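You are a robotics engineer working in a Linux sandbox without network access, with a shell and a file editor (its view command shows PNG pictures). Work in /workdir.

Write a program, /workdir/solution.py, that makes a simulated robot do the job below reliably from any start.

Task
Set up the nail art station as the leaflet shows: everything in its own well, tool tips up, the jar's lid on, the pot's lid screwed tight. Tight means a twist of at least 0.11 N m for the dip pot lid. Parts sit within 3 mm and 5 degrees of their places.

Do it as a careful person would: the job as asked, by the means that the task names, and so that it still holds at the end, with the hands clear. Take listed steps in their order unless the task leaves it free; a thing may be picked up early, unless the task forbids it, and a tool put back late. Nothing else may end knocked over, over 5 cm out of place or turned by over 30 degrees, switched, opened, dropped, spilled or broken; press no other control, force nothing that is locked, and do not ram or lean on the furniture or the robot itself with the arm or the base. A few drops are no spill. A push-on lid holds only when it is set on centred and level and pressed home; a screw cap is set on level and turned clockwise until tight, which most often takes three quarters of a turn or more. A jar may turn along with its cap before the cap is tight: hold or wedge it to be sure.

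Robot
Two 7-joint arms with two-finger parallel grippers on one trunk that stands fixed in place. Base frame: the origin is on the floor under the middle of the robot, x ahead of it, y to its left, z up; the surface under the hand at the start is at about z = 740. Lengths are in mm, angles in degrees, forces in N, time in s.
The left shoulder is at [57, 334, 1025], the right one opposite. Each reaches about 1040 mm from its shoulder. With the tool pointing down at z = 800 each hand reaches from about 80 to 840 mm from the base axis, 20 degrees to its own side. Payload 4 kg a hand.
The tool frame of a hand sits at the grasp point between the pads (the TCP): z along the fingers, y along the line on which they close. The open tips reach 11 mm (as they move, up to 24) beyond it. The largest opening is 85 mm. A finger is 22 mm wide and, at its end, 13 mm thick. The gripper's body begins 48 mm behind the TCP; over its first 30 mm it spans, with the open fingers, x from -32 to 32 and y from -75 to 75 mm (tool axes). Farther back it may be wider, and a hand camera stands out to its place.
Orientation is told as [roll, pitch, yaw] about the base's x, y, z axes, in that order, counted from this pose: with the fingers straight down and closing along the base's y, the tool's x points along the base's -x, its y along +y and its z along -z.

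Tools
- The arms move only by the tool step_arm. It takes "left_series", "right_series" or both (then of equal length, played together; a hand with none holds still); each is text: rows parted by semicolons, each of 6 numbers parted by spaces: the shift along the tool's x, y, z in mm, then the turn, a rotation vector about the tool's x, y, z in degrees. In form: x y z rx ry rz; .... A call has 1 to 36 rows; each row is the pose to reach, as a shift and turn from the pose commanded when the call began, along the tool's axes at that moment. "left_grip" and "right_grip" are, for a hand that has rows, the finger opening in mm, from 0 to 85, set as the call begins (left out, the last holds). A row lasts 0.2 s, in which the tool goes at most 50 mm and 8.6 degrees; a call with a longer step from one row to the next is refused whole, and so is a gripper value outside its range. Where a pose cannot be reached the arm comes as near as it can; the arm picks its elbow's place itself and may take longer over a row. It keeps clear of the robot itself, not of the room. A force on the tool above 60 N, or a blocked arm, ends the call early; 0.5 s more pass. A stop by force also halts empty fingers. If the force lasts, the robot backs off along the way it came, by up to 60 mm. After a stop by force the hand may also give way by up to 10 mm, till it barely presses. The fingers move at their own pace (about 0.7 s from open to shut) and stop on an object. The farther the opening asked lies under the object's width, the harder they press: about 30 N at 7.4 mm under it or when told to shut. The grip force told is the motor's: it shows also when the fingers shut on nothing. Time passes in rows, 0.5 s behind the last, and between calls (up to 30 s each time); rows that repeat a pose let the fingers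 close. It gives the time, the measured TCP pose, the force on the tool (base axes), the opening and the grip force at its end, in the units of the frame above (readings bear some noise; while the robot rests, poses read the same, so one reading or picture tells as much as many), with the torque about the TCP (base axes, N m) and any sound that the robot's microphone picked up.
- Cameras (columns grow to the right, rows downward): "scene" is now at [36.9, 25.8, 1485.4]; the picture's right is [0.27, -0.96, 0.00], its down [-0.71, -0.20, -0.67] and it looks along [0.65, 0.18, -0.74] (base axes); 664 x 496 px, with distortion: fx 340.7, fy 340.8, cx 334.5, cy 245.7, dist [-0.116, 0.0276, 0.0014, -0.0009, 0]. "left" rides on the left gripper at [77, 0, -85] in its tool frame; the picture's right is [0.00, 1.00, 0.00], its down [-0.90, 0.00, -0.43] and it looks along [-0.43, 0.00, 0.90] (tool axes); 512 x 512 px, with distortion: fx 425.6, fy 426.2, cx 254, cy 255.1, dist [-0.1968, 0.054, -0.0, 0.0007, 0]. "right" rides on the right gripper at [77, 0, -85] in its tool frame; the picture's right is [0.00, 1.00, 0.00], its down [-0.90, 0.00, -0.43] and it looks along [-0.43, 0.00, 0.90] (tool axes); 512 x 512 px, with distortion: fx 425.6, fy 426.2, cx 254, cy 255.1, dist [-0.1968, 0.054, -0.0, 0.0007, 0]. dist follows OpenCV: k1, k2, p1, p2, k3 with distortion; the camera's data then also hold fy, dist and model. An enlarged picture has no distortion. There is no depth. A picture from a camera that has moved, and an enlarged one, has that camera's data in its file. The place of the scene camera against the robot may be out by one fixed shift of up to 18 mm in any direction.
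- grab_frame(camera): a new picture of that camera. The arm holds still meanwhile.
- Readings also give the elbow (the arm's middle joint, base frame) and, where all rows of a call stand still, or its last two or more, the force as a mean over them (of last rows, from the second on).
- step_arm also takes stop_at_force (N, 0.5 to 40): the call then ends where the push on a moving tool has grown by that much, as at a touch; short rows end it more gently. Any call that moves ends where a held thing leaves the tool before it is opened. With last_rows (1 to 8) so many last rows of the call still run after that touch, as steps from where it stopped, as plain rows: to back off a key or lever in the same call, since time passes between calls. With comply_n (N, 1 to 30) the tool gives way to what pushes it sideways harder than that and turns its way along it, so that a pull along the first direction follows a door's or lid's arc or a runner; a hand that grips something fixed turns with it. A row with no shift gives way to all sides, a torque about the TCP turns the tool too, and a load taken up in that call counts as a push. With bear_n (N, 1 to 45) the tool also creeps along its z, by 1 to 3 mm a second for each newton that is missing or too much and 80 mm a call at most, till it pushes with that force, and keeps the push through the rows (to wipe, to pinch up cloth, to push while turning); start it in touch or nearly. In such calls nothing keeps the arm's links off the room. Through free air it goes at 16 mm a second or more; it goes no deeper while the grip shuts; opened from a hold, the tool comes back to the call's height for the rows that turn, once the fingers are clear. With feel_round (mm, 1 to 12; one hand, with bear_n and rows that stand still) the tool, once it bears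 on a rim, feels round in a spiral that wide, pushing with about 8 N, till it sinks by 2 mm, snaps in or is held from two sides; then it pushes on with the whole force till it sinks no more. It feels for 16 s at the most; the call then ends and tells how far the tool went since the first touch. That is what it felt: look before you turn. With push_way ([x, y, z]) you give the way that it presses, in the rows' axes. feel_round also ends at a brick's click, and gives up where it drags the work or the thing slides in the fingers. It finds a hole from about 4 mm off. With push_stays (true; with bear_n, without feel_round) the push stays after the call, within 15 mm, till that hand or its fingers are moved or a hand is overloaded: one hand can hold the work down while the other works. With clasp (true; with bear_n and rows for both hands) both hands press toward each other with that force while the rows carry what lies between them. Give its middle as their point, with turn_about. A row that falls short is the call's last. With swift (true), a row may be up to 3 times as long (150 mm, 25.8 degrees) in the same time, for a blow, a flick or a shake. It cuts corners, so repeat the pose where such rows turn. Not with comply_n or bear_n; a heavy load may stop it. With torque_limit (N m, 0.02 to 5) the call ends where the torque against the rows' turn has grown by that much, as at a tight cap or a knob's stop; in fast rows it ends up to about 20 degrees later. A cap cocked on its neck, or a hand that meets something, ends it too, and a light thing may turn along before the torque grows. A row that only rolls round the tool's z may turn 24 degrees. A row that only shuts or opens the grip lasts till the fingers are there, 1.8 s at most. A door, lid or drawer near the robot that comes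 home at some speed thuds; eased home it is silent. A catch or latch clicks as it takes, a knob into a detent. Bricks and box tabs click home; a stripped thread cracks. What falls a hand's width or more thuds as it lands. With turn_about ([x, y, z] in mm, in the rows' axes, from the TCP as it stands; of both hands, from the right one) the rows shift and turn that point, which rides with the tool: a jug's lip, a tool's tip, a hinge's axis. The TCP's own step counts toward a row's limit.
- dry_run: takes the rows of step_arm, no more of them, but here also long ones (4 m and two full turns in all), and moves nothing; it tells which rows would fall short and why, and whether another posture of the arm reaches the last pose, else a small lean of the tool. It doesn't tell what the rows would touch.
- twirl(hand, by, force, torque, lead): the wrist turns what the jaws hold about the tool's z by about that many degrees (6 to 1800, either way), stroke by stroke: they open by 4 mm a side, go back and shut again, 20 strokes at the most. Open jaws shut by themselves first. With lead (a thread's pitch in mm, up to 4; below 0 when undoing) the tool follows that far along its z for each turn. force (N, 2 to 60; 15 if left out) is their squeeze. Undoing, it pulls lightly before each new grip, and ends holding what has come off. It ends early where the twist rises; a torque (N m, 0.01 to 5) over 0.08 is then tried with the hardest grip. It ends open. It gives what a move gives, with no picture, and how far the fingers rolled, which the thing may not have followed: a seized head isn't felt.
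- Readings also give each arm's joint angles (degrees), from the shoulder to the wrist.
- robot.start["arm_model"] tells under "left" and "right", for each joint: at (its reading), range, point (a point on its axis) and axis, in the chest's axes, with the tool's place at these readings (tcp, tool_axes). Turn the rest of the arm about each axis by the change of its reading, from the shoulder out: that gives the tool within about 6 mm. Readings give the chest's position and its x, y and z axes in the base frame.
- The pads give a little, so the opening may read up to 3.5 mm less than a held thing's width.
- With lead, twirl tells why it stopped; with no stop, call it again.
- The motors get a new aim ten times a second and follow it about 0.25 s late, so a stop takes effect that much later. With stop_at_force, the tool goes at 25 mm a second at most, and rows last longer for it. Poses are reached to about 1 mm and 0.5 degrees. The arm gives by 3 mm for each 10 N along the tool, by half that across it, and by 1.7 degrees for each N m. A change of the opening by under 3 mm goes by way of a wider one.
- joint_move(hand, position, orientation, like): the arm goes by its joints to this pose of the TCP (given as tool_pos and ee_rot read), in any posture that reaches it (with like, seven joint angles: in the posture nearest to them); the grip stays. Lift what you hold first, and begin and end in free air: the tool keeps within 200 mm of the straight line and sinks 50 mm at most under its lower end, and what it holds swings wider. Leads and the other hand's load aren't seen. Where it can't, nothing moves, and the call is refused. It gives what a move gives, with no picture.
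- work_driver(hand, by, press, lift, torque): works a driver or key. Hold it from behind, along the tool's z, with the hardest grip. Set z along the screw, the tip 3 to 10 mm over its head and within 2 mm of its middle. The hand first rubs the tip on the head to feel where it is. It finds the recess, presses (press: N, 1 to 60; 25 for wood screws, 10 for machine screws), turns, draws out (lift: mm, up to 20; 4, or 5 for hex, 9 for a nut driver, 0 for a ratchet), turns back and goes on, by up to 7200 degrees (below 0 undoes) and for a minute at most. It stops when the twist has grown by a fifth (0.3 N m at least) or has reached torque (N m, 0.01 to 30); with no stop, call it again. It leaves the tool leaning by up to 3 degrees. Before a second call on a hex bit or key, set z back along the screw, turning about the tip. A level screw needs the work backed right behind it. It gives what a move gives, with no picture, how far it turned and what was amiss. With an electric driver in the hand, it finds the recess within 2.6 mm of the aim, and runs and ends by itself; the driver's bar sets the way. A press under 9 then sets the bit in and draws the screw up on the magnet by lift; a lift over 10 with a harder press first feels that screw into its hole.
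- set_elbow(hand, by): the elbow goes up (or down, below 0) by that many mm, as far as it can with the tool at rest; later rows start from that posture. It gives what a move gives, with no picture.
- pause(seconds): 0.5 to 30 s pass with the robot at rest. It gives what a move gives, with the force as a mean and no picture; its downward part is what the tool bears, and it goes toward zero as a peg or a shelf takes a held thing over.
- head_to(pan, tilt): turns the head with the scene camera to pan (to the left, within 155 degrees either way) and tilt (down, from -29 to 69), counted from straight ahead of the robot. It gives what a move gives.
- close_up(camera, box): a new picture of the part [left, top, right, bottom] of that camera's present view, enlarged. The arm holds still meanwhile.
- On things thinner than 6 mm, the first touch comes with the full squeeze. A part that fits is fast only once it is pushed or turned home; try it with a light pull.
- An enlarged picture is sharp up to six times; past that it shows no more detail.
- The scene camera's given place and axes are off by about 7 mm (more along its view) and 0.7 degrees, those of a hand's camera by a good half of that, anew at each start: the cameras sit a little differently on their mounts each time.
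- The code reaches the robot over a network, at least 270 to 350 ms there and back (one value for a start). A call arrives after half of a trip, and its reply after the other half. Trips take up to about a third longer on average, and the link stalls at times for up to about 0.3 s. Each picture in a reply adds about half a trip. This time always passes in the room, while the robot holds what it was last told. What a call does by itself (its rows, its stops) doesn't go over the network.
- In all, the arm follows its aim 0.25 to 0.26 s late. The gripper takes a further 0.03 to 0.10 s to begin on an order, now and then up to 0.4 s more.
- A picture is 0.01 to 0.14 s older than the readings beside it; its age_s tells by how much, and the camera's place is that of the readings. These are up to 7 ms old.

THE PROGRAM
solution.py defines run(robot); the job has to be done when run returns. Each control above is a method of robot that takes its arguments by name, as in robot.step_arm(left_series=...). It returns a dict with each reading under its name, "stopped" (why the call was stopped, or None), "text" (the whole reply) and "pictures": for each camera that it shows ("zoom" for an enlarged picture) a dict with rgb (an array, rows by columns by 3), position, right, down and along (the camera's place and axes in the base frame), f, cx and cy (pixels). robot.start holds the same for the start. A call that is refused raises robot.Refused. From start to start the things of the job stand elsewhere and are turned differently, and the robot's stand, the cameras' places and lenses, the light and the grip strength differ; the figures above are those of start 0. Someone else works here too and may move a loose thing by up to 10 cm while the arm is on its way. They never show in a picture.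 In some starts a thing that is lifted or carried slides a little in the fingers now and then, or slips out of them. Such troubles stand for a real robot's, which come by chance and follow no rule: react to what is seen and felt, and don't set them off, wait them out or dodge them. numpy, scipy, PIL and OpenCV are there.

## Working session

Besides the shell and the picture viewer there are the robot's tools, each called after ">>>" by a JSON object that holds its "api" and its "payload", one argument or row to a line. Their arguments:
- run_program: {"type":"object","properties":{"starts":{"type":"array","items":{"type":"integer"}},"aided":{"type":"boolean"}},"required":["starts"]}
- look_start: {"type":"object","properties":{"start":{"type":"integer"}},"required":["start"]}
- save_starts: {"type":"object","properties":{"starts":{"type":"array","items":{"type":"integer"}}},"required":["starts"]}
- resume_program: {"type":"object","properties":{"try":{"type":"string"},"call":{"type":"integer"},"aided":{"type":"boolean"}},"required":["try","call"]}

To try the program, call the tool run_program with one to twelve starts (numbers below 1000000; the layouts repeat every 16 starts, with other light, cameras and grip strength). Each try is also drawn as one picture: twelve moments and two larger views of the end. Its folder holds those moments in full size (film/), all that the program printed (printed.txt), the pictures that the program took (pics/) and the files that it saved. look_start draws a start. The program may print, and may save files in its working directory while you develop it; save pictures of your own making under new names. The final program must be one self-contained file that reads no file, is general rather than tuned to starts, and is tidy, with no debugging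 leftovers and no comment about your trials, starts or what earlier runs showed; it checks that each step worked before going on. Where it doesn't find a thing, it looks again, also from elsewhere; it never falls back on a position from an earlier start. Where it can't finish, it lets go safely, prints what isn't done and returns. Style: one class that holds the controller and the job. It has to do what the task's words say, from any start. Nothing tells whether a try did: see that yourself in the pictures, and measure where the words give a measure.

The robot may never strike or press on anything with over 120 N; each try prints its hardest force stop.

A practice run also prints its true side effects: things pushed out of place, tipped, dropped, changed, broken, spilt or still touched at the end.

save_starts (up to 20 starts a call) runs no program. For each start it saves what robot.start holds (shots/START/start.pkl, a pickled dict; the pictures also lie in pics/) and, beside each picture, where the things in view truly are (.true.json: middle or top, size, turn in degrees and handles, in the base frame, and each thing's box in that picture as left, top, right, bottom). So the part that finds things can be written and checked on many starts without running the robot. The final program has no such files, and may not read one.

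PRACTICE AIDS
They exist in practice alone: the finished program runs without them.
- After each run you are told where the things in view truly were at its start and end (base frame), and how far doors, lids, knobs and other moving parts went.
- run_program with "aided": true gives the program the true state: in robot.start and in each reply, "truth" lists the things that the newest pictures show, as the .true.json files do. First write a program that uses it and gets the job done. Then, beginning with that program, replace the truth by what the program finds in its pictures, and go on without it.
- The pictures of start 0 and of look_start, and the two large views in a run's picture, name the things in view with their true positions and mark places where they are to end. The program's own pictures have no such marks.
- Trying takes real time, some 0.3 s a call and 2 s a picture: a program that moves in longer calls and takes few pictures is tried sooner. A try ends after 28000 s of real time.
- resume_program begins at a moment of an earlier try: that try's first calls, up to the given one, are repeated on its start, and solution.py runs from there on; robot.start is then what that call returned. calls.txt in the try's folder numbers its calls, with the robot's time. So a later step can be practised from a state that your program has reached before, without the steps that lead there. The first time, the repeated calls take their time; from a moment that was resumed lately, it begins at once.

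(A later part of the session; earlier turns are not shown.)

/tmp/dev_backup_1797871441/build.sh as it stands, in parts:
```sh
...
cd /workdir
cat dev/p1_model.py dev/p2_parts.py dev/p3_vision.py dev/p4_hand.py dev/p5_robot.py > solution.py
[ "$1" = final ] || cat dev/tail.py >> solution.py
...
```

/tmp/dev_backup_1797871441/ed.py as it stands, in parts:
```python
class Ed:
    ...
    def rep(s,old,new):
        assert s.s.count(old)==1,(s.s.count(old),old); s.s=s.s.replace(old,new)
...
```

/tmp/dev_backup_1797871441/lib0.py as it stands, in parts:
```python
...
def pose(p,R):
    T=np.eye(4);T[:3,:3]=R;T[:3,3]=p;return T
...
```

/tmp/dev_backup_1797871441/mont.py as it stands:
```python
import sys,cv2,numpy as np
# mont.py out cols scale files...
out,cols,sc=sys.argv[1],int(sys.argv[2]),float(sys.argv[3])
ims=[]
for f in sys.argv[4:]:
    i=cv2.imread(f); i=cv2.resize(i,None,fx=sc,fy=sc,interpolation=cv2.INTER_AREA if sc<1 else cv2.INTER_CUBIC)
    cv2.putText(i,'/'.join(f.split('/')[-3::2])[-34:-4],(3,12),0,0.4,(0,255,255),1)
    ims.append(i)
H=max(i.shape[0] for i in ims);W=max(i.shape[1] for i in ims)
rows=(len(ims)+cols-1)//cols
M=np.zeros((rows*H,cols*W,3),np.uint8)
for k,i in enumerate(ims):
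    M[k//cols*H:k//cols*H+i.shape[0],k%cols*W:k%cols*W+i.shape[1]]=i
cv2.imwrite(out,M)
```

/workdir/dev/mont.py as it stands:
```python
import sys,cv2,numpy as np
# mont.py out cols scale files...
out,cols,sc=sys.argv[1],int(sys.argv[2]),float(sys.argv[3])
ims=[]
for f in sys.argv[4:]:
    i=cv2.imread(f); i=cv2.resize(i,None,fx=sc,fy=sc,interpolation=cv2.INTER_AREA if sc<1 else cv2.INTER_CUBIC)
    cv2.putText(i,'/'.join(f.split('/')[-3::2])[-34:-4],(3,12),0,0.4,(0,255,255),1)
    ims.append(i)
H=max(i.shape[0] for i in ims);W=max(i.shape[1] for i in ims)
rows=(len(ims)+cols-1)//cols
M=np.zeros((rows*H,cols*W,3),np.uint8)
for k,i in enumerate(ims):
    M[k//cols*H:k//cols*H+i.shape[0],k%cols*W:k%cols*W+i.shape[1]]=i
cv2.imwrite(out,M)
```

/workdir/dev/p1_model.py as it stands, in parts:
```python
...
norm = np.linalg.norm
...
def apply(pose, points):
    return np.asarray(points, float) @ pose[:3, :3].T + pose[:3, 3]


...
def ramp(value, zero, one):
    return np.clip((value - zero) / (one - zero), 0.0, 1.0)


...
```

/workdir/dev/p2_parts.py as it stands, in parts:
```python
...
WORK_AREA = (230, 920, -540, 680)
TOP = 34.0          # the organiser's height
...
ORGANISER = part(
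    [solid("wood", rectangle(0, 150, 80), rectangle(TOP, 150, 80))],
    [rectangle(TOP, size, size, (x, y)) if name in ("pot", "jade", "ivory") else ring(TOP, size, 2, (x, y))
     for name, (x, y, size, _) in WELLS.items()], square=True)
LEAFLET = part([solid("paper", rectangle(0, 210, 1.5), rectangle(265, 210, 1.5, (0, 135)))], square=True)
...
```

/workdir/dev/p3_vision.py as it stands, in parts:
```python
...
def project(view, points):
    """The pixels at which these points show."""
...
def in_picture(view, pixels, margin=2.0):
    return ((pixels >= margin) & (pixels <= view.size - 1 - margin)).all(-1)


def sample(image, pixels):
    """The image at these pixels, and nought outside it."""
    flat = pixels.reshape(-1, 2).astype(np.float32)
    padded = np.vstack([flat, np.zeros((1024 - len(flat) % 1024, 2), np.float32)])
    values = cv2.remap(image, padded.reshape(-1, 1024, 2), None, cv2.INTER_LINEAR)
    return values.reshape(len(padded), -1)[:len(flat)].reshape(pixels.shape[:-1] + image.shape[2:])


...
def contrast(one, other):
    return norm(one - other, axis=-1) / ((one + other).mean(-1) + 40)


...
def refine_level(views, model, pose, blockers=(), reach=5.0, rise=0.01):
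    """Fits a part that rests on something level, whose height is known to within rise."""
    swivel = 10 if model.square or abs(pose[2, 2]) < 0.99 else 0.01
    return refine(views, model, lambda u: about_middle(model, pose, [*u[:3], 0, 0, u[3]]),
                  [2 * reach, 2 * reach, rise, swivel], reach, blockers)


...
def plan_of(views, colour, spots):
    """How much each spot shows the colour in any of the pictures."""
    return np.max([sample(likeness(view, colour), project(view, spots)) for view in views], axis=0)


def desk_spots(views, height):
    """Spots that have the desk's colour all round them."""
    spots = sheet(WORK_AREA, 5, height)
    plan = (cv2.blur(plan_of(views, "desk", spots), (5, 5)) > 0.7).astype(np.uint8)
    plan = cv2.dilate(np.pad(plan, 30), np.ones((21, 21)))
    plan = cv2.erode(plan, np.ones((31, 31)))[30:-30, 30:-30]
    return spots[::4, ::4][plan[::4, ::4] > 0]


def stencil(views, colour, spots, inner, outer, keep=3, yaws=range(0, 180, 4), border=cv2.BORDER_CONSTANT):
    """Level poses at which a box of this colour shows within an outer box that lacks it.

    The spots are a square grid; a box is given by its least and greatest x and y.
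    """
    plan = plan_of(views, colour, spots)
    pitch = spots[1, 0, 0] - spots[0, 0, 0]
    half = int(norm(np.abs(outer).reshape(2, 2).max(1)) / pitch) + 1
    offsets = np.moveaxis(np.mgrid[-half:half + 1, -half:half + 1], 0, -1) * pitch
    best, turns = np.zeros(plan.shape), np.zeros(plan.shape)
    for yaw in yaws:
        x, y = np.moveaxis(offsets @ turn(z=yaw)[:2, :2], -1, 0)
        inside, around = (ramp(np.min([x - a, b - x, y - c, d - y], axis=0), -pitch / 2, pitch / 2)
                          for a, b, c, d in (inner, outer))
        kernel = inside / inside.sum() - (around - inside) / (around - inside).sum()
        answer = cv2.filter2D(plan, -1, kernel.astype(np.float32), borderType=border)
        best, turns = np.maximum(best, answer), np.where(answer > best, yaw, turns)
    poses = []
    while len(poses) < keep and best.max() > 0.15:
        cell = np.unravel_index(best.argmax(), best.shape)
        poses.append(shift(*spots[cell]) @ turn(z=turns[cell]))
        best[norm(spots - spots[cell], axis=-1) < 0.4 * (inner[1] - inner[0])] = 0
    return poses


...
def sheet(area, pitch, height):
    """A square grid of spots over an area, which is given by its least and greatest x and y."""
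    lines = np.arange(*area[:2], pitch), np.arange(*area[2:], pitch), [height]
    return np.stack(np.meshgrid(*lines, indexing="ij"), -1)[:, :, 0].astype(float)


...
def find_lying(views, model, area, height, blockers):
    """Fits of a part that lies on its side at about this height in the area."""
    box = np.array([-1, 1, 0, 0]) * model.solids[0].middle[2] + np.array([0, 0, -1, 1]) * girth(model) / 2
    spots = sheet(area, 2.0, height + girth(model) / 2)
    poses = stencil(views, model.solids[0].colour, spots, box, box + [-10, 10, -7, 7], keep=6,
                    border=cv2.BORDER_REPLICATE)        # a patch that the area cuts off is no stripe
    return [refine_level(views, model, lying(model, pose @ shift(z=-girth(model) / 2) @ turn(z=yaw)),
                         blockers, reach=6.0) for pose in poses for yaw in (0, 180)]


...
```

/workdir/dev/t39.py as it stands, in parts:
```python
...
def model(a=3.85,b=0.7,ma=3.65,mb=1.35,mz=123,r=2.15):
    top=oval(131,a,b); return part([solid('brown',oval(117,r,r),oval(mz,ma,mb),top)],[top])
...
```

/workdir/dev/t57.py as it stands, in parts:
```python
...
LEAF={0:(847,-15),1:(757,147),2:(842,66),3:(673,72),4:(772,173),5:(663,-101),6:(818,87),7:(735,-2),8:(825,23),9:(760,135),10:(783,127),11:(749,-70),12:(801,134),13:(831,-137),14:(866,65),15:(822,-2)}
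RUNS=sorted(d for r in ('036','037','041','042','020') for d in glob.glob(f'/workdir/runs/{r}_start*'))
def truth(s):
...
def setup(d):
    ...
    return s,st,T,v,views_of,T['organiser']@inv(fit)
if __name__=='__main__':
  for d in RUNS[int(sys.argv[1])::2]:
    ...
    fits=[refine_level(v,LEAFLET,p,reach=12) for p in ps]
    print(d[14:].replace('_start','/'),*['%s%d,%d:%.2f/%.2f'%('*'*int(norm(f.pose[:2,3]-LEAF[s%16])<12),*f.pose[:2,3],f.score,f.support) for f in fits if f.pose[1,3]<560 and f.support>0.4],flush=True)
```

```bash
cd /workdir/dev; sed -n 1,560p p5_robot.py
```

```text
# ---------------------------------------------------------------------------------- the robot

SEEN = 0.5          # the least score at which a part counts as found
TIGHT = 0.2         # the twist, in N m, to which the pot's lid is screwed; the task asks for 0.11
PITCH = 3.0         # of the pot's thread
SLIDE = 22.0        # how far a carried part may slide in the fingers and still clear everything
TRIES = 8           # for each part


class Setback(Exception):
    """A step did not work out."""


MISHAPS = (Setback, ArithmeticError, LookupError, ValueError)       # the last three come of fits that go astray


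class Station:
    """The controller and the job."""

    def __init__(self, robot):
        self.robot = robot
        self.readings = dict(robot.start)
        chest, arms = np.array(robot.start["chest position"]), robot.start["arm_model"]
        self.shoulders = {hand: chest + arms[hand]["point"][1] for hand in SIDES}
        self.mounts = dict.fromkeys(SIDES, MOUNT)
        self.scene_error = np.eye(4)        # from the head camera's given pose to its real one
        self.desk = DESK
        self.organiser = None
        self.leaflets = []
        self.rest = None                    # the pose of the rest on which the tools lie
        self.ground = np.zeros((0, 3))      # spots that look like the desk
        self.shelf = np.zeros((0, 3))       # those of them on which a part can safely be set down
        self.models = dict(PARTS)
        self.places = {}        # where each part was last seen
        self.last_seen = {}     # the same for parts that have gone missing
        self.unsearched = {}    # for a missing part: the spots at which no hand has looked for it yet
        self.held = {}          # for a hand that holds a part: its name, its pose in the hand, and the opening
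        self.rested = None      # a hand's pose when its load last rested on something
        self.seated = set()     # the parts that have been put in their places
        self.relayed = set()    # the parts that have been set down on their way
        self.snags = []         # a hand's poses for grips that came to nothing
        self.mirages = []       # parts that the head took to be where a hand then did not find them

    # ------------------------------------------------------------------------------ readings

    def call(self, control, **arguments):
        """Works one of the robot's controls, and tells why it stopped early if it did."""
        try:
            reply = getattr(self.robot, control)(**arguments)
        except self.robot.Refused as refusal:
            raise Setback(f"a move was refused: {refusal}") from refusal
        self.readings.update(reply)
        return reply["stopped"]

    def tool(self, hand):
        pose = shift(*self.readings[f"{hand}_tool_pos"])
        pose[:3, :3] = Rotation.from_euler("xyz", self.readings[f"{hand}_ee_rot"], degrees=True).as_matrix()
        return pose @ DOWN

    def width(self, hand):
        return self.readings[f"{hand}_width"]

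    def load(self, hand):
        """The pose of the part that a hand holds."""
        return self.tool(hand) @ self.held[hand][1]

    # ----------------------------------------------------------------------- what stands where

    def parts_but(self, names):
        return [(self.models[name], pose) for name, pose in self.places.items() if name not in names]

    def obstacles(self, *names):
        """Points on all that stands on the desk, but for these parts."""
        things = [(ORGANISER, self.organiser), *((LEAFLET, pose) for pose in self.leaflets)]
        if self.rest is not None and not set(names) & set(TOOLS):
            things.append((REST, self.rest))
        return np.vstack([apply(pose, model.skin) for model, pose in things + self.parts_but(names)])

    def blockers(self, *names):
        """What may hide a thing from a camera, but for the things named."""
        things = self.parts_but(names)
        things += [(self.models[name], self.load(hand)) for hand, (name, *_) in self.held.items() if name not in names]
        if "organiser" not in names:
            things.append((ORGANISER, self.organiser))
        return [(body, pose, 1.5) for model, pose in things for body in model.solids]

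    def target(self, name):
        """Where the leaflet puts a part."""
        if name in LIDS:
            vessel, height = LIDS[name]
            return self.places[vessel] @ shift(z=height)
        x, y, _, depth = WELLS[name]
        return self.organiser @ shift(x, y, TOP - depth)

    def vacant(self, name, pose):
        """Whether a part could be here, given what else is."""
        middle = apply(pose, self.models[name].solids[0].middle)
        for leaflet in self.leaflets:
            x, y, _ = apply(inv(leaflet), middle)
            if abs(x) < 210 and y > 0:
                return False
        if sunk(self.organiser, apply(pose, self.models[name].skin)) > 4:
            return False
        others = self.parts_but([name, LIDS[name][0]] if name in LIDS else [name])
        return all(gap(model.solids, where, middle[None]) > 3 for model, where in others)

    # -------------------------------------------------------------------------------- moving

    def play(self, hand, poses, grip=None, **options):
        """Moves a hand through these poses, and tells why it stopped early if it did."""
        if grip is not None:
            options[f"{hand}_grip"] = float(np.clip(grip, 0, 85))
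        for first in range(0, len(poses), 30):
            back = inv(self.tool(hand))
            if first and norm((back @ poses[first - 1])[:3, 3]) > 15:
                raise Setback("the arm fell short")
            rows = (" ".join(f"{value:.2f}" for value in vector_of(back @ pose)) for pose in poses[first:first + 30])
            stopped = self.call("step_arm", **{f"{hand}_series": ";".join(rows)}, **options)
            if self.slipped(hand):
                raise Setback("it slipped out of the fingers")
            if stopped:
                return stopped
        return None

    def slipped(self, hand):
        return hand in self.held and self.width(hand) < self.held[hand][2] - 4

    def move(self, hand, goal, grip=None, pace=40.0):
        """Moves a hand straight to a pose through free air."""
        stopped = self.play(hand, line(self.tool(hand), goal, pace), grip)
        if stopped:
            raise Setback(stopped)

    def settle(self, hand, goal, within=0.8):
        """Moves a hand straight to a pose and corrects what it falls short by."""
        for _ in range(4):
            error = vector_of(inv(self.tool(hand)) @ goal)
            if norm(error[:3]) < within and norm(error[3:]) < 0.5 * within + 0.2:
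                return
            self.move(hand, goal, pace=20.0)
        if norm((self.tool(hand) - goal)[:3, 3]) > within + 2.5:
            raise Setback("the arm fell short")

    def feel(self, hand, goal, force, pace):
        """Moves a hand straight to a pose until it touches something; tells whether it did."""
        return self.play(hand, line(self.tool(hand), goal, pace), stop_at_force=force) is not None

    def grip(self, hand, width):
        self.play(hand, [self.tool(hand)], grip=width)

    def path(self, hand, goal):
        """Poses on the way to a goal that keep the wrist off its stops, with the fingers down in between if need be."""
        start, shoulder, pace = self.tool(hand), self.shoulders[hand], 20 if hand in self.held else 40
        for first, last in ((start, goal), (drawn_in(shoulder, start), drawn_in(shoulder, goal))):
            head, tail = [start, *line(start, first, pace)], line(last, goal, pace)
            roll = 180 - SIDES[hand] * self.readings[f"{hand}_joint angles"][6]
            for pose in [*head, *between(first, last, 24), *tail]:
                roll += wrap(posture(shoulder, pose)[2] - roll)
            poses = [*head, *line(first, last, pace, -360 * (roll // 360)), *tail]
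            stretch, bend, _ = np.max([posture(shoulder, pose) for pose in poses], axis=0)
            if stretch < 722 and bend < 112:
                break
        return poses

    def route(self, hand, goal, width):
        """Poses that lead a hand over everything to a spot above the goal; a load stays as low as it can."""
        path = self.path(hand, goal)
        groups = [(hand_bodies(width), np.eye(4))]
        if hand in self.held:
            name, inside, _ = self.held[hand]
            groups += [(self.models[name].solids, shift(z=slide) @ inside) for slide in (0, SLIDE)]
        corners = np.vstack([apply(inside, body.corners) for bodies, inside in groups for body in bodies])
        points = np.zeros((0, 3)) if self.organiser is None else self.obstacles()
        low = (hand in self.held and {*self.places, *self.seated, name} == set(PARTS)
               and np.ptp([tilt_of(pose) for pose in path]) < 20)

        def clear_height(pose):
            height = self.desk + (2 if low else 90) - (corners @ pose[2, :3]).min()
            if not low or pose is path[0]:
                height = max(height, pose[2, 3])
            while height < self.desk + 400 and any(gap(bodies, shift(z=height - pose[2, 3]) @ pose @ inside, points)
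                                                   < 12 for bodies, inside in groups):
                height += 4
            return height

        heights = maximum_filter1d([clear_height(pose) for pose in path], 3)
        heights[-1] = max(heights[-1], goal[2, 3])
        heights = np.minimum(np.maximum.accumulate(heights), np.maximum.accumulate(heights[::-1])[::-1])
        return [shift(z=height - pose[2, 3]) @ pose for pose, height in zip(path, heights)]

    def travel(self, hand, goal, grip=None, within=3.0):
        """Takes a hand to a pose by rising, crossing over, and coming down; with a load it goes slowly."""
        poses = self.route(hand, goal, max(self.width(hand), grip or 0))
        rows = line(self.tool(hand), poses[0], 20)
        for one, other in zip(poses, poses[1:]):
            rows += line(one, other, 22 if hand in self.held else 44)
        stopped = self.play(hand, rows, grip)
        if stopped:
            raise Setback(stopped)
        self.settle(hand, goal, within)

    def twisted(self, hand):
        swivel, pitch, twist, _, _, bend, _ = self.readings[f"{hand}_joint angles"]
        return abs(swivel) > 80 or pitch < 0 or abs(twist) > 100 or bend < 0

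    def park(self, hand):
        """Takes a hand out of the other's way and out of the head's view, and untwists its arm."""
        side = SIDES[hand]
        goal = hand_pose([460, 560 * side, self.desk + 280], 180)
        if norm((self.tool(hand) - goal)[:3, 3]) < 20:
            return
        with suppress(Setback):
            self.travel(hand, goal, within=8.0)
        astray = norm((self.tool(hand) - goal)[:3, 3]) > 20
        if (astray or self.twisted(hand)) and hand not in self.held and self.tool(hand)[2, 3] > self.desk + 220:
            self.call("joint_move", hand=hand, position=goal[:3, 3].tolist(), orientation=[0, 0, 180],
                      like=[15 * side, 25, -20 * side, 85, 10 * side, 75, -20 * side])
        elif astray:
            self.move(hand, shift(z=60) @ self.tool(hand))
            raise Setback("an arm could not get out of the way")

    def reach_out(self, hand, goal, grip=None):
        self.park(OTHER[hand])
        self.travel(hand, goal, grip)

    # -------------------------------------------------------------------------------- seeing

    def bare_desk(self, camera):
        """The spots on the desk that neither the organiser nor a leaflet hides from a camera."""
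        if self.organiser is None:
            return self.ground
        things = [(ORGANISER.solids[0], self.organiser, 20), *((LEAFLET.solids[0], pose, 20) for pose in self.leaflets)]
        return self.ground[~hidden(camera[:3, 3], self.ground, things)]

    def look(self, hand):
        """A new picture from a hand's camera."""
        picture = self.robot.grab_frame(camera=hand)["pictures"][hand]
        pose = self.tool(hand) @ self.mounts[hand]
        view = make_view(picture, pose, self.bare_desk(pose))
        view.blockers = [(body, self.tool(hand), 1.5) for body in hand_bodies(self.width(hand))[:4]]
        view.blockers += [(body, self.tool(OTHER[hand]), 3.0) for body in hand_bodies(self.width(OTHER[hand]))]
        return view

    def look_closely(self, hand, view, point):
        """An enlarged picture of a point in a hand camera's present view."""
        middle = np.clip(project(view, point), 43, view.size - 44)
        box = np.r_[middle - 43, middle + 43].astype(int).tolist()
        picture = self.robot.close_up(camera=hand, box=box)["pictures"]["zoom"]
        return make_view(picture, view.pose, self.bare_desk(view.pose))

    def survey(self):
        """Three enlarged pictures of the desk from the head, with the arms out of the way."""
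        for hand in SIDES:
            self.park(hand)
        self.call("head_to", pan=3, tilt=55)
        lens, views = self.robot.start["pictures"]["scene"], []
        for column in (-1, 0, 1):
            box = np.array([column - 1, -0.78, column + 1, 0.78]) * 0.45 * lens["f"] + [lens["cx"], lens["cy"]] * 2
            box = np.clip(box, 0, [*lens["rgb"].shape[1::-1]] * 2).astype(int).tolist()
            picture = self.robot.close_up(camera="scene", box=box)["pictures"]["zoom"]
            pose = self.scene_error @ camera_pose(picture)
            views.append(make_view(picture, pose, self.bare_desk(pose)))
        return views

    def find_organiser(self, views):
        """The organiser's pose in these pictures, wherever it stands."""
        box, blockers, fits = np.array([-150, 150, -80, 80]), self.blockers("organiser"), []
        for rough in stencil(views, "wood", sheet(WORK_AREA, 5, self.desk + TOP), box, box + [-30, 30, -30, 30]):
            view = min(views, key=lambda view: norm(project(view, rough[:3, 3]) - view.size / 2))
            attitudes = [turn(z=bearing(rough[:, 0]) + yaw) for yaw in (-2, 0, 2, 178, 180, 182)]
            for pose in search(view, ORGANISER, attitudes, grid(24, 3) + rough[:3, 3] - TOP * UP, keep=3):
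                fits.append(refine_level([view], ORGANISER, pose, blockers, reach=4, rise=3))
        fit = max(fits, key=lambda fit: fit.score + fit.support, default=None)
        if fit is None or max(fit.score, fit.support - 0.2) < SEEN:     # uneven light takes from its colour
            raise Setback("the organiser is not in view")
        return fit.pose

    def seek_organiser(self, views):
        """The organiser's pose in the head's pictures, or failing that as a free hand sees it from above."""
        with suppress(Setback):
            return self.find_organiser(views)
        for hand in (hand for hand in SIDES if hand not in self.held):
            pose = shift(510, 100 * SIDES[hand])
            with suppress(Setback):
                for _ in range(2):      # the second picture shows all of it
< truncated lines 286-305 >
...(14, 0) if self.rest is not None else (14,))
                    for fit in find_lying(views, model, area, self.desk + height, blockers)]
            for fit in fits if self.rest is not None else ():
                x, y, z = apply(inv(self.rest) @ fit.pose, model.solids[0].middle)
                fit.score -= 0.1 * ((abs(x) < 45 and abs(y) < 70) != (z > 11))      # it neither floats nor sinks
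        else:
            fits = find_upright(views, model, area, self.desk, blockers)
            if name in self.last_seen:
                fits += [fit for fit in find_upright(views, model, area, self.desk + TOP, blockers)
                         if sunk(self.organiser, fit.pose[None, :3, 3]) > -30]
        if name in self.last_seen and (name not in LIDS or LIDS[name][0] in self.places):
            fits.append(refine_level(views, model, self.target(name), blockers))
        fit = best_of(fit for fit in fits if self.vacant(name, fit.pose))
        return polish(views, model, fit.pose, blockers, reach=2.5) if fit.score > 0.2 else fit

    def find_parts(self, views):
        """Finds the parts that are not yet in place: those of telling colours, and then the pale ones."""
        self.places = {name: pose for name, pose in self.places.items() if name in self.seated}
        telling, pale = ("jar", "pot", "pot lid", "amber", "jade", "cocoa", *TOOLS), ("ivory", "saucer", "jar lid")
        for group in (*zip(telling), pale):
            fits = {name: self.find(views, name) for name in group if name not in self.seated}
            for name, fit in sorted(fits.items(), key=lambda pair: -pair[1].score):
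                if fit.score and not self.vacant(name, fit.pose):
                    fit = self.find(views, name)
                if fit.score > SEEN - 0.05 and not any(other == name and norm((pose - fit.pose)[:3, 3]) < 10
                                                       for other, pose in self.mirages):
                    self.places[name] = fit.pose

    def resurvey(self):
        """New pictures from the head; the organiser is followed if they show it elsewhere."""
        views = self.survey()
        fit = refine_level(views, ORGANISER, self.organiser, self.blockers("organiser"))
        if fit.support < 0.5:
            self.follow(self.seek_organiser(views))
        return views

    def seek(self, name):
        """Looks for a part with a hand where it was last seen, then with the head, then with a hand all over."""
        home = self.rest if name in TOOLS and self.rest is not None else self.organiser
        near = apply(self.last_seen.get(name, home), self.models[name].solids[0].middle)[:2]
        if name in self.last_seen and self.search_round(name, near):
            return
        self.find_parts(self.resurvey())
        spots = sheet(np.array(WORK_AREA) + [140, -90, 170, -100], 200, 0).reshape(-1, 3)[:, :2]
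        spots = [home[:2, 3], *sorted(spots, key=lambda spot: norm(spot - near))]
        spots = self.unsearched.setdefault(name, iter(spots))
        if name not in self.places and not any(self.search_round(name, spot) for spot in islice(spots, 3)):
            raise Setback("it was not found")

    def search_round(self, name, spot):
        """Looks at a spot from three sides for a part in any attitude; tells whether it is there."""
        hand, model, blockers = "left" if spot[1] > 0 else "right", self.models[name], self.blockers(name)
        stations = ((-100, 270, 130), (100, 270, 130), (0, 290, 90), (180, 290, 110), (50, 300, 60), (180, 300, 0))
        views = list(islice(self.views_round(hand, np.r_[spot, self.desk + 25], stations), 3))
        if len(views) < 2:
            return False
        fit = self.find(views, name, around(spot, 140))
        fit.score += 0.08       # a thing at rest is most often level
        for cloud in patches(views, model, around(spot, 140), self.desk, blockers):
            if fit.score < SEEN + 0.3:
                fits = find_anyhow(views, model, cloud, self.organiser, blockers)
                fit = best_of([fit, *(other for other in fits if self.vacant(name, other.pose))])
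        if fit.score < SEEN + 0.08:
            return False
        pose = right_way_up(views, model, fit, blockers).pose
        if tilt_of(pose) < 5:
            pose = polish(views, model, levelled(pose), blockers, reach=3, rise=2).pose
        self.places[name] = pose
        return True

    def views_round(self, hand, point, stations):
        """Pictures of a point from those stations (azimuth, height, distance out) that a hand can reach."""
        for azimuth, height, out in stations:
            pose = self.vantage(hand, point, bearing(point - self.shoulders[hand]) + SIDES[hand] * azimuth, height, out)
            if pose is not None:
                self.reach_out(hand, pose, grip=85)
                yield self.look(hand)

    def vantage(self, hand, point, azimuth, height, out):
        """A pose from which a hand's camera, so high and so far out to that side, sees the point."""
        eye = point + apply(turn(z=azimuth), [out, 0, height])
        points, options = self.obstacles(), []
        for lean, swing in product((0, 15, 30, -15, -30), (0, -20, 20, -45, 45, -90, 90)):
            pose = hand_pose([0, 0, 0], azimuth + 180 + swing, lean)
            pose = shift(*(eye - apply(pose, MOUNT[:3, 3]))) @ pose
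            askew = angle_between(point - eye, (pose @ MOUNT @ turn(x=6))[:3, 2])
            if askew < 20 and gap(hand_bodies(85), pose, points) > 25:
                options.append((strain(self.shoulders[hand], pose) + askew, pose))
        cost, pose = min(options, key=lambda option: option[0], default=(np.inf, None))
        return pose if cost < np.inf else None

    def sight_organiser(self, view, rise=1.0):
        """The organiser's pose in a hand camera's picture, which may have it off in height by rise."""
        blockers = self.blockers("organiser")
        last = shift(z=self.desk - self.organiser[2, 3]) @ self.organiser
        fits = [refine_level([view], ORGANISER, last, blockers, 4, rise)]
        if fits[0].support < 0.7:
            attitudes = [turn(z=bearing(last[:, 0]) + yaw) for yaw in (-3, 0, 3)]
            guesses = [pose for height in {0, *np.round([-0.1 * rise, 0.1 * rise]) * 8}
                       for pose in search(view, ORGANISER, attitudes, last[:3, 3] + grid(45, 3) + height * UP, keep=2)]
            fits += [refine_level([view], ORGANISER, pose, blockers, 10, rise) for pose in [last, *guesses]]
        fit = surest(fits)
        if fit.support < 0.5:
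            raise Setback("the organiser is not where it was")
        return fit.pose

    def calibrate(self, hand):
        """Finds how a camera sits on its hand, from views of the organiser from all round."""
        middle = apply(self.organiser, [0, 0, TOP])
        towards = self.shoulders[hand] - middle
        point, sights = middle + 40 * towards * [1, 1, 0] / norm(towards), []
        stations = ((-110, 250, 120), (-45, 300, 60), (0, 260, 30), (45, 230, 150), (110, 270, 110))
        for view in self.views_round(hand, point, stations):
            with suppress(Setback):
                fit = refine_freely([view], ORGANISER, self.sight_organiser(view, rise=10), reach=3, tilt=2)
                sights.append((self.tool(hand), inv(view.pose) @ fit.pose))
        if len(sights) < 3:
            raise Setback("the organiser cannot be seen from enough sides")
        guess = shift(*self.organiser[:2, 3], self.desk) @ turn(z=bearing(self.organiser[:, 0]))

        def placed(unknowns):
            return shift(*unknowns[6:9]) @ guess @ turn(z=unknowns[9])

        def errors(unknowns):
            return np.concatenate([vector_of(inv(placed(unknowns)) @ tool @ MOUNT @ step(unknowns[:6]) @ seen)
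                                   * [1, 1, 1, 3, 3, 3] for tool, seen in sights])

        spread, unknowns = [6, 6, 8, 0.7, 0.7, 0.7, 50, 50, 0.7, 5], np.zeros(10)
        for scale in (20, 4, 1, 0.4):
            unknowns = solve(errors, 1.0, unknowns, spread, scale)
        if np.sort(abs(errors(unknowns)))[-3] > 2.5:
            raise Setback("the views of the organiser disagree")
        self.mounts[hand], self.organiser = MOUNT @ step(unknowns[:6]), placed(unknowns)

    def get_ready(self):
        """Calibrates the cameras on the organiser, and finds what stands on the desk."""
        views = self.survey()
        seen = self.organiser = self.seek_organiser(views)
        self.ground = desk_spots(views, self.desk)
        self.find_leaflets(views)
        heights = []
        for hand in SIDES:
            self.calibrate(hand)
            heights.append(self.organiser[2, 3])
        self.desk = self.organiser[2, 3] = np.mean(heights)
        fit = refine_freely(views, ORGANISER, seen, tilt=0.3)
        if fit.support < 0.7:
            fit = surest([fit, *(refine_freely(views, ORGANISER, shift(*by) @ self.organiser, reach=8, tilt=0.3)
                                 for by in grid(36, 12))])
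        correction = self.organiser @ inv(fit.pose)
        self.scene_error = correction @ self.scene_error
        for view in views:
            view.pose = correction @ view.pose
        self.find_leaflets(views)
        views = self.resurvey()
        self.find_parts(views)
        tools = [self.places[name] for name in TOOLS if name in self.places]
        if tools:
            x, y, _ = np.mean([apply(pose, [0, 0, 55]) for pose in tools], axis=0)
            self.rest = shift(x, y, self.desk) @ turn(z=bearing(tools[0][:, 2]))
        self.ground = desk_spots(views, self.desk)
        points = self.obstacles()
        sides = ConvexHull(points[points[:, 2] < self.desk + 6, :2]).equations      # between these is desk
        self.shelf = self.ground[(self.ground[:, :2] @ sides[:, :2].T + sides[:, 2]).max(1) < -20]

    def lose(self, name, pose):
        self.places.pop(name, None)
        self.seated.discard(name)
        self.unsearched.pop(name, None)
        self.last_seen[name] = pose

    def sight(self, view, name):
        """Finds a part in a hand camera's picture, where it last was or near by; tells how far off."""
        model, last, blockers = self.models[name], self.places[name], self.blockers(name)
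        if name not in TOOLS:
            fit = polish([view], model, last, blockers)
        elif tilt_of(last) < 10 and self.in_place([view], name):
            return norm((self.places[name] - last)[:3, 3])
        else:
            fit = best_of(polish([view], model, pose, blockers, rise=0.5) for pose in (last, end_over_end(model, last)))
        fit.score = max(fit.score, fit.support - 0.2)       # from straight above, a part shows little of its colour
        for reach in (20, 140):
            if fit.score < SEEN + 0.15:
                area = around(apply(last, model.solids[0].middle), reach + 60 * (name in TOOLS))
                found = self.find([view], name, area)
                doubt = 0.15 * (fit.score > SEEN and found.score > 0 and norm((found.pose - last)[:3, 3]) > 20)
                fit = found if found.score > fit.score + doubt else fit        # it is most often where it was
        if fit.score < SEEN:
            self.lose(name, last)
            self.mirages.append((name, last))
            raise Setback("it is not where it was")
        if name not in TOOLS:       # its outline does not tell which way it faces
            by = bearing((inv(fit.pose) @ last)[:, 0])
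            fit.pose = fit.pose @ turn(z=by - wrap(by, 90) * model.square)
        self.places[name] = fit.pose
        return norm((fit.pose - last)[:3, 3])

    def sight_neighbours(self, view, name):
        """Brings the places of the loose parts round a part up to date."""
        for other, pose in list(self.places.items()):
            if other == name or other in self.seated or norm((pose - self.places[name])[:2, 3]) > 200:
                continue
            model, blockers = self.models[other], self.blockers(other)
            fit = refine_level([view], model, pose, blockers, reach=7)
            if fit.score < 0.25 and shown_share(view, model, pose, blockers) > 0.6:
                fit = self.find([view], other, around(apply(pose, model.solids[0].middle), 170))
            if fit.score > SEEN + 0.1:
                self.places[other] = fit.pose

    def read_turn(self, view, name):
        """Finds which way the saucer's dots or the open pot's labels face."""
        marked = name == "saucer" or name == "pot" and "pot lid" not in self.seated
        if marked and tilt_of(self.places[name]) < 3:
            by = (dots_turn if name == "saucer" else slit_turn)(view, self.places[name])
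            if by is None:
                raise Setback("it cannot be seen which way it faces")
            self.places[name] = self.places[name] @ turn(z=by)

    def sight_load(self, hand, view):
        """Finds how a part sits in the fingers, which it may have slid in; tells by how much it has swung."""
        name, inside, width = self.held[hand]
        model, tool, blockers = self.models[name], self.tool(hand), self.blockers(name)
        pads = shift(z=fingertip(width) - 10)

        def fit_from(first, spread, reach):
            return refine([view], model, lambda u: tool @ pads @ step(first + u) @ inv(pads) @ inside,
                          spread, reach, blockers)

        give = 0.3 if name in TOOLS else 3.0        # the pads clamp a tool all along their length
        fit = fit_from(np.zeros(6), [0.8, 0.5, 0.8, 0.3, max(give / 2, 0.3), 1], 2.0)
        slides = [(out, 0) for out in (0, 5, 10, 15)]
        if name not in TOOLS:
            slides += [(2, 9), (2, -9)]
        for enough in (1.0, 0.5):
            if fit.support < enough:
                slid = surest(fit_from(np.array([0, 0, out, 0, swing, 0]), [give, 0.5, 3, 0.3, give * 1.6, 1], 3.0)
                              for out, swing in slides)
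                fit = slid if slid.support > fit.support + 0.12 else fit
            slides = product((0, 7, 14, 21, 28), (0,) if name in TOOLS else range(-40, 41, 10))
        if fit.support > 0.35:
            spin = foot_turn(view, fit.pose) if name in SQUARE_BOTTLES else 0.0     # closing fingers may spin one
            self.held[hand] = name, inv(tool) @ fit.pose @ turn(z=spin), width
        return angle_between(inside[:3, 2], self.held[hand][1][:3, 2])

    # ------------------------------------------------------------------------------ planning

    def cost_of(self, hand, pose, width, points, clear=3.0):
        """How awkward and cramped a pose near the desk is, and the way up from it."""
        shoulder = self.shoulders[hand]
        cost = strain(shoulder, pose) + 0.3 * strain(shoulder, shift(z=85) @ pose)
        if cost == np.inf:
            return cost
        room = gap(hand_bodies(width), pose, points)
        return cost + 3 * max(14 - room, 0) if room > clear else np.inf

    def drawn_back(self, pose, grasp, width):
```

```bash
cd /workdir/dev; sed -n 284,306p p5_robot.py; sed -n 10,24p p2_parts.py; ls ../runs/046_start149/pics | head -20; python3 mont.py /tmp/a.png 3 0.8 $(ls ../runs/046_start149/pics/*_zoom.png | head -3) $(ls ../runs/043_start133/pics/*_zoom.png | head -3)
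```

```text
            with suppress(Setback):
                for _ in range(2):      # the second picture shows all of it
                    self.reach_out(hand, shift(x=-30) @ hand_pose([*pose[:2, 3], self.desk + 330], 180, -25))
                    pose = self.find_organiser([self.look(hand)])
                return pose
        raise Setback("the organiser was not found")

    def find_leaflets(self, views):
        """Finds the leaflet's pages, which stand behind the organiser and must not be brushed."""
        area = (apply(self.organiser, ORGANISER.corners)[:, 0].max(), 1000, -540, 900)
        poses = stencil(views, "paper", sheet(area, 4, self.desk), (-210, 210, 0, 36), (-240, 240, -24, 36),
                        keep=4, yaws=range(-120, -59, 3))
        self.leaflets = []
        for fit in sorted((refine_level(views, LEAFLET, pose, reach=12) for pose in poses), key=lambda fit: -fit.score):
            if fit.score > 0.4 and all(abs(apply(inv(other), fit.pose[:3, 3])[0]) > 380 for other in self.leaflets):
                self.leaflets.append(fit.pose)

    def find(self, views, name, area=WORK_AREA):
        """The best fit of a part in this area: a tool on the rest or the desk, anything else upright."""
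        model, blockers = self.models[name], self.blockers(name)
        if name in TOOLS:
            fits = [fit for height in ((14, 0) if self.rest is not None else (14,))
                    for fit in find_lying(views, model, area, self.desk + height, blockers)]
    "amber": (-118.0, -41.5, 18.7, 18), "flat brush": (119.6, 45.2, 4.9, 27.5),
    "striping brush": (79.6, 45.2, 4.9, 27.5), "marbling tool": (39.6, 45.2, 4.9, 27.5),
}
ORGANISER = part(
    [solid("wood", rectangle(0, 150, 80), rectangle(TOP, 150, 80))],
    [rectangle(TOP, size, size, (x, y)) if name in ("pot", "jade", "ivory") else ring(TOP, size, 2, (x, y))
     for name, (x, y, size, _) in WELLS.items()], square=True)
LEAFLET = part([solid("paper", rectangle(0, 210, 1.5), rectangle(265, 210, 1.5, (0, 135)))], square=True)
REST = part([solid(None, rectangle(0, 36, 56), rectangle(18, 36, 56))])


def sunk(organiser, points):
    """How deep the deepest of these points lies in the desk or the organiser, with some leeway at edges."""
    x, y, z = np.moveaxis(apply(inv(organiser), points), -1, 0)
    surface = TOP * ((abs(x) < 147) & (abs(y) < 77))
000_left.json
000_left.png
000_right.json
000_right.png
000_scene.json
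000_scene.png
006_zoom.json
006_zoom.png
007_zoom.json
007_zoom.png
008_zoom.json
008_zoom.png
012_left.json
012_left.png
015_left.json
015_left.png
018_left.json
018_left.png
021_left.json
021_left.png
```

View /tmp/a.png

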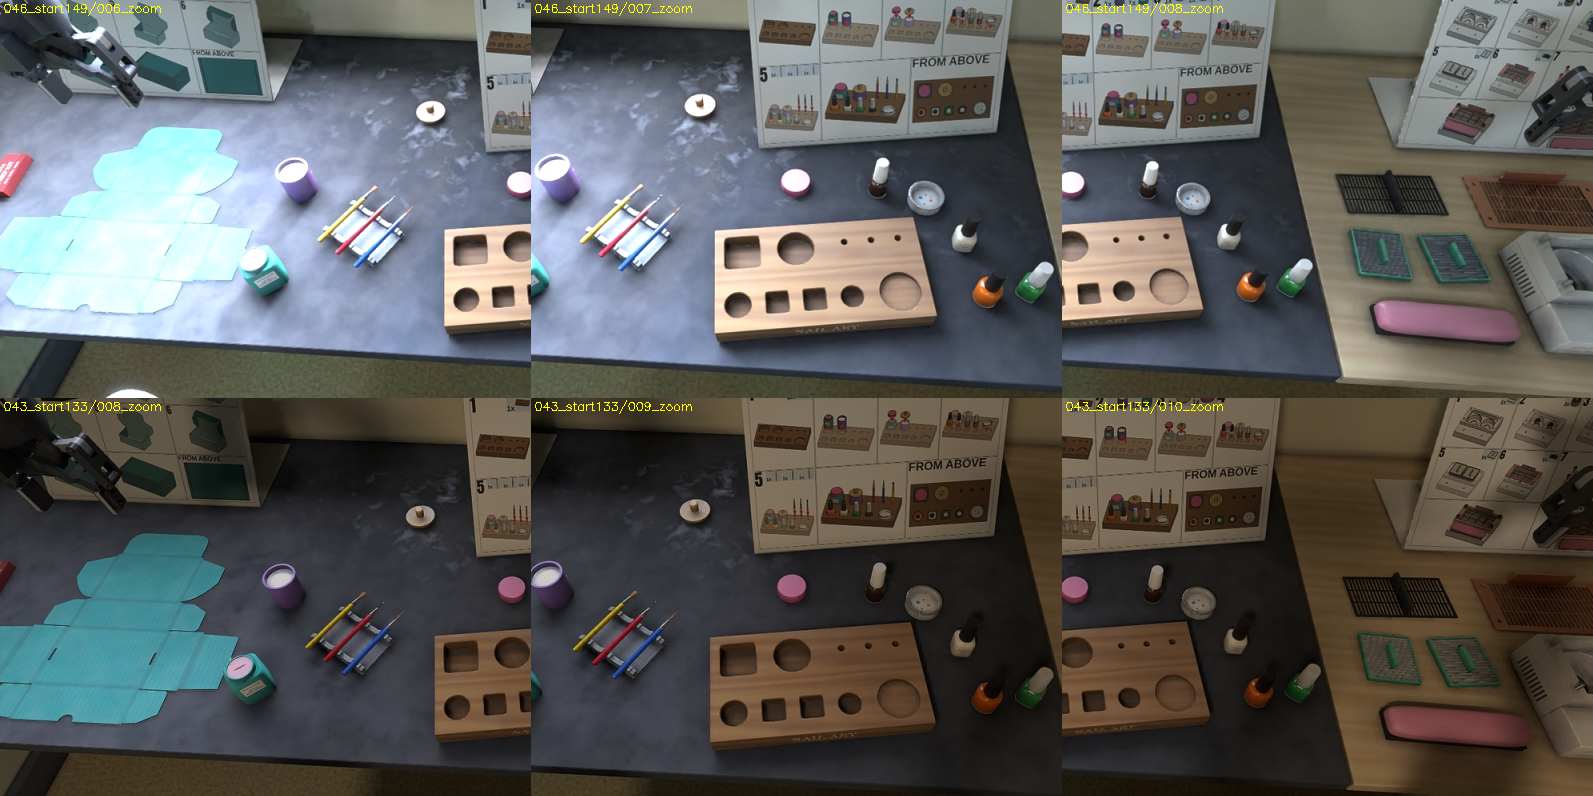

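```bash
cd /workdir/dev; cat v.py | head -50; cat build.sh; python3 - <<'E'
from ed import Ed
with Ed('p3_vision.py') as e:
    e.rep('''def desk_spots(views, height):''','''def steps_of(views, spots):
    """How sharply any of the pictures changes across each spot, going away from the robot."""
    steps = []
    for view in views:
        near, far = (project(view, spots + [by, 0, 0]) for by in (-5, 5))
        change = contrast(sample(view.rgb, near), sample(view.rgb, far))
        steps.append(ramp(change, 0.05, 0.3) * in_picture(view, near) * in_picture(view, far))
    return np.max(steps, axis=0).astype(np.float32)


def desk_spots(views, height):''')
    e.rep('''def stencil(views, colour, spots, inner, outer, keep=3, yaws=range(0, 180, 4), border=cv2.BORDER_CONSTANT):
    """Level poses at which a box of this colour shows within an outer box that lacks it.
''','''def stencil(plan, spots, inner, outer, keep=3, yaws=range(0, 180, 4), border=cv2.BORDER_CONSTANT):
    """Level poses at which a box is marked in a plan of the spots, within an outer box that is not.
''')
    e.rep('''    plan = plan_of(views, colour, spots)
    pitch = spots[1, 0, 0]''','''    pitch = spots[1, 0, 0]''')
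    e.rep('''    poses = stencil(views, model.solids[0].colour, spots, box, box + [-10, 10, -7, 7], keep=6,
''','''    poses = stencil(plan_of(views, model.solids[0].colour, spots), spots, box, box + [-10, 10, -7, 7], keep=6,
''')
with Ed('p5_robot.py') as e:
    e.rep('''        for rough in stencil(views, "wood", sheet(WORK_AREA, 5, self.desk + TOP), box, box + [-30, 30, -30, 30]):
''','''        spots = sheet(WORK_AREA, 5, self.desk + TOP)
        for rough in stencil(plan_of(views, "wood", spots), spots, box, box + [-30, 30, -30, 30]):
''')
    e.rep('''        poses = stencil(views, "paper", sheet(area, 4, self.desk), (-210, 210, 0, 36), (-240, 240, -24, 36),
                        keep=4, yaws=range(-120, -59, 3))
''','''        spots = sheet(area, 4, self.desk)
        poses = stencil(plan_of(views, "paper", spots), spots, (-210, 210, 0, 36), (-240, 240, -24, 36),
                        keep=4, yaws=range(-120, -59, 3))
''')
E
./build.sh final
cat > t62.py <<'E'
import sys
exec(open('t57.py').read().split("if __name__")[0])
LEAF[10]=(792,88)
RUNS=sorted(d for r in sys.argv[2].split(',') for d in glob.glob(f'/workdir/runs/{r}_start*'))
for d in RUNS[int(sys.argv[1])::2]:
    s,st,T,v,views_of,err=setup(d); st.organiser=T['organiser']
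    for w in v: w.pose=err@w.pose
    area=(apply(st.organiser,ORGANISER.corners)[:,0].max(),1000,-540,900); t=time.time()
    spots=sheet(area,4,740)
    ps=stencil(steps_of(v,spots),spots,(-210,210,-4,4),(-250,250,-4,4),keep=5,yaws=range(-120,-59,1))
    fits=[refine_level(v,LEAFLET,p,reach=12) for p in ps]
    print(d[14:].replace('_start','/'),*['%s%d,%d:%.2f/%.2f'%('*'*int(norm(f.pose[:2,3]-LEAF[s%16])<12),*f.pose[:2,3],f.score,f.support) for f in fits],'%.1fs'%(time.time()-t),flush=True)
E
(python3 t62.py 0 046,043 > /tmp/o0.txt 2>&1 &  python3 t62.py 1 046,043 > /tmp/o1.txt 2>&1; wait); sort /tmp/o0.txt /tmp/o1.txt
```

```text
import pickle,time,json,sys
for f in ('p1_model','p2_parts','p3_vision','p4_hand','p5_robot'):
    exec(compile(open('/workdir/dev/%s.py'%f).read(),'/workdir/dev/%s.py'%f,'exec'))
NAMES={'wipes jar':'jar','dip pot':'pot','wipes jar lid':'jar lid','dip pot lid':'pot lid','mixing saucer':'saucer','cocoa polish bottle':'cocoa','jade polish bottle':'jade','ivory polish bottle':'ivory','amber polish bottle':'amber','flat brush':'flat brush','striping brush':'striping brush','marbling tool':'marbling tool','desk organiser':'organiser'}
def true_poses(truth):
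    out={}
    for t in truth:
        n=NAMES.get(t['name'])
        if n is None: continue
        h=t['size'][2]
        if t['tilt']>80 and n in PARTS and n in TOOLS:
            out[n]=shift(*t['centre'])@turn(z=t['yaw']+90)@turn(y=90)@shift(z=-h/2)
        else: out[n]=shift(*t['centre'])@turn(z=t['yaw'])@shift(z=-h/2)
    return out
def draw(img,view,model,pose,col=(0,255,0),blockers=()):
    e=outline(view,model,pose,blockers)
    for p in project(view,apply(pose,e.points)):
        if 0<=p[0]<img.shape[1] and 0<=p[1]<img.shape[0]: img[int(round(min(p[1],img.shape[0]-1))),int(round(min(p[0],img.shape[1]-1)))]=col
def model_of(n): return ORGANISER if n=='organiser' else PARTS[n]
def mock(s):
    return Station(SimpleNamespace(Refused=KeyError,start=pickle.load(open(f'/workdir/shots/{s%16}/start.pkl','rb'))))
def f_(v):
    return str(np.round(v[:3,3],1).tolist())+'@%.1f'%bearing(v[:,0] if v[2,2]>.7 else v[:,2])

from PIL import Image
import glob
def load_pic(path):
    j=json.load(open(path[:-4]+'.json')); j['rgb']=np.array(Image.open(path).convert('RGB')); return j
def snaps(run):
    all_=pickle.load(open(f'/workdir/runs/{run}/snaps.pkl','rb'))
    files=sorted((f for f in glob.glob(f'/workdir/runs/{run}/pics/*.png') if not f.split('/')[-1].startswith('000')),key=lambda f:int(f.split('/')[-1].split('_')[0]))
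    k=len(files)-sum(len(s['views']) for s in all_)
    for s in all_:
        for v in s['views']: v['path']=files[k]; k+=1
    return all_
def restore(run,snap):
    st=mock(int(run.split('start')[1])); vars(st).update(pickle.loads(snap['state'])); fresh(st)
    n=snap['n']; k=len(snap['views']); views=[]
    for i,v in enumerate(snap['views']):
        p=v['path']
        view=make_view(load_pic(p),v['pose'],st.bare_desk(v['pose'])); view.blockers=[(solid(None,c),q,m) for c,q,m in v['blockers']]; view.path=p; views.append(view)
    return st,views

def fresh(st):
    st.models=dict(PARTS)
    if 'pot lid' in st.seated: st.models['pot']=CLOSED_POT
#!/bin/bash
cd /workdir
cat dev/p1_model.py dev/p2_parts.py dev/p3_vision.py dev/p4_hand.py dev/p5_robot.py > solution.py
[ "$1" = final ] || cat dev/tail.py >> solution.py
[ -n "$1" -a "$1" != final ] && cat "$1" >> solution.py
python3 -c "import ast;ast.parse(open('/workdir/solution.py').read())"
043/127 *823,-2:0.96/0.98 612,-60:0.10/0.43 839,700:0.15/0.84 986,-61:0.38/0.40 859,422:0.03/0.54 1.1s
043/128 *846,-14:0.82/0.99 878,704:0.45/0.48 687,210:0.08/0.36 863,-185:0.12/0.31 687,-397:0.15/0.26 1.1s
043/129 785,725:0.40/0.43 *756,147:0.94/0.98 564,63:0.21/0.32 994,-274:0.46/0.72 981,-91:0.30/0.39 1.3s
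043/130 *841,67:0.92/0.99 612,-26:0.23/0.40 886,693:0.51/0.54 610,153:0.15/0.26 826,-104:0.38/0.42 1.2s
043/131 *674,71:0.94/0.96 735,697:0.77/0.80 494,-45:0.22/0.36 945,368:0.30/0.60 945,-333:0.52/0.59 1.0s
043/132 *773,172:0.93/0.97 991,542:0.24/0.52 547,121:0.23/0.32 539,339:0.10/0.15 780,740:0.37/0.45 1.4s
043/133 735,691:0.19/0.43 *662,-100:0.63/0.88 944,369:0.00/0.85 821,-215:0.23/0.29 911,-31:0.11/0.29 1.1s
043/134 605,67:0.18/0.35 *817,87:0.82/0.98 837,688:0.33/0.36 987,598:0.19/0.44 968,0:0.29/0.41 1.3s
043/135 992,437:0.48/0.80 *735,-1:0.92/0.96 782,693:0.37/0.41 542,-34:0.30/0.38 534,125:0.11/0.16 1.0s
043/137 996,476:0.13/0.76 *762,134:0.85/0.97 791,758:0.43/0.50 993,-318:0.30/0.81 737,-35:0.33/0.41 1.1s
043/138 *791,88:0.94/0.98 837,689:0.46/0.54 608,109:0.08/0.41 964,59:0.38/0.40 657,-62:0.12/0.22 1.0s
043/152 *824,23:0.90/1.00 835,689:0.45/0.48 989,-25:0.40/0.44 822,184:0.49/0.57 867,-146:0.15/0.31 1.0s
046/139 595,-38:0.16/0.37 799,-77:0.25/0.35 832,692:0.33/0.57 720,83:0.17/0.27 832,529:0.22/0.44 1.1s
046/140 626,151:0.15/0.39 967,589:0.29/0.54 *803,133:0.90/0.98 837,703:0.37/0.41 825,-33:0.11/0.33 1.1s
046/141 645,-96:0.20/0.40 886,649:0.92/0.92 *829,-136:0.87/0.85 805,40:0.38/0.44 665,-265:0.12/0.19 1.0s
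046/142 *866,65:0.70/0.99 712,201:0.31/0.42 935,782:0.48/0.59 711,-11:0.25/0.37 893,-102:0.16/0.33 1.3s
046/143 839,690:0.58/0.61 *823,-1:0.89/1.00 612,-60:0.22/0.37 985,-49:0.37/0.38 640,175:0.15/0.21 1.1s
046/144 *846,-14:0.88/1.00 880,686:0.40/0.43 861,-184:0.12/0.30 678,162:0.16/0.47 686,-395:0.11/0.21 1.0s
046/145 *757,147:0.89/0.99 786,688:0.39/0.45 564,63:0.26/0.34 997,-274:0.64/0.72 986,-90:0.35/0.35 1.2s
046/146 890,687:0.50/0.54 611,-35:0.16/0.46 *843,66:0.92/0.98 610,152:0.11/0.23 869,-100:0.13/0.31 1.0s
046/147 *673,71:0.95/0.95 736,698:0.72/0.74 493,-57:0.19/0.41 945,368:0.39/0.63 944,-357:0.53/0.60 1.2s
046/148 987,541:0.18/0.70 *771,172:0.95/0.98 546,122:0.18/0.29 992,-75:0.31/0.50 541,336:0.10/0.15 1.2s
046/149 *662,-100:0.43/0.87 947,427:0.40/0.85 740,688:0.21/0.45 914,-32:0.20/0.29 933,230:0.25/0.36 1.0s
046/168 *824,23:0.87/0.99 836,687:0.43/0.47 990,-70:0.42/0.47 822,184:0.43/0.53 975,100:0.25/0.36 1.1s
```

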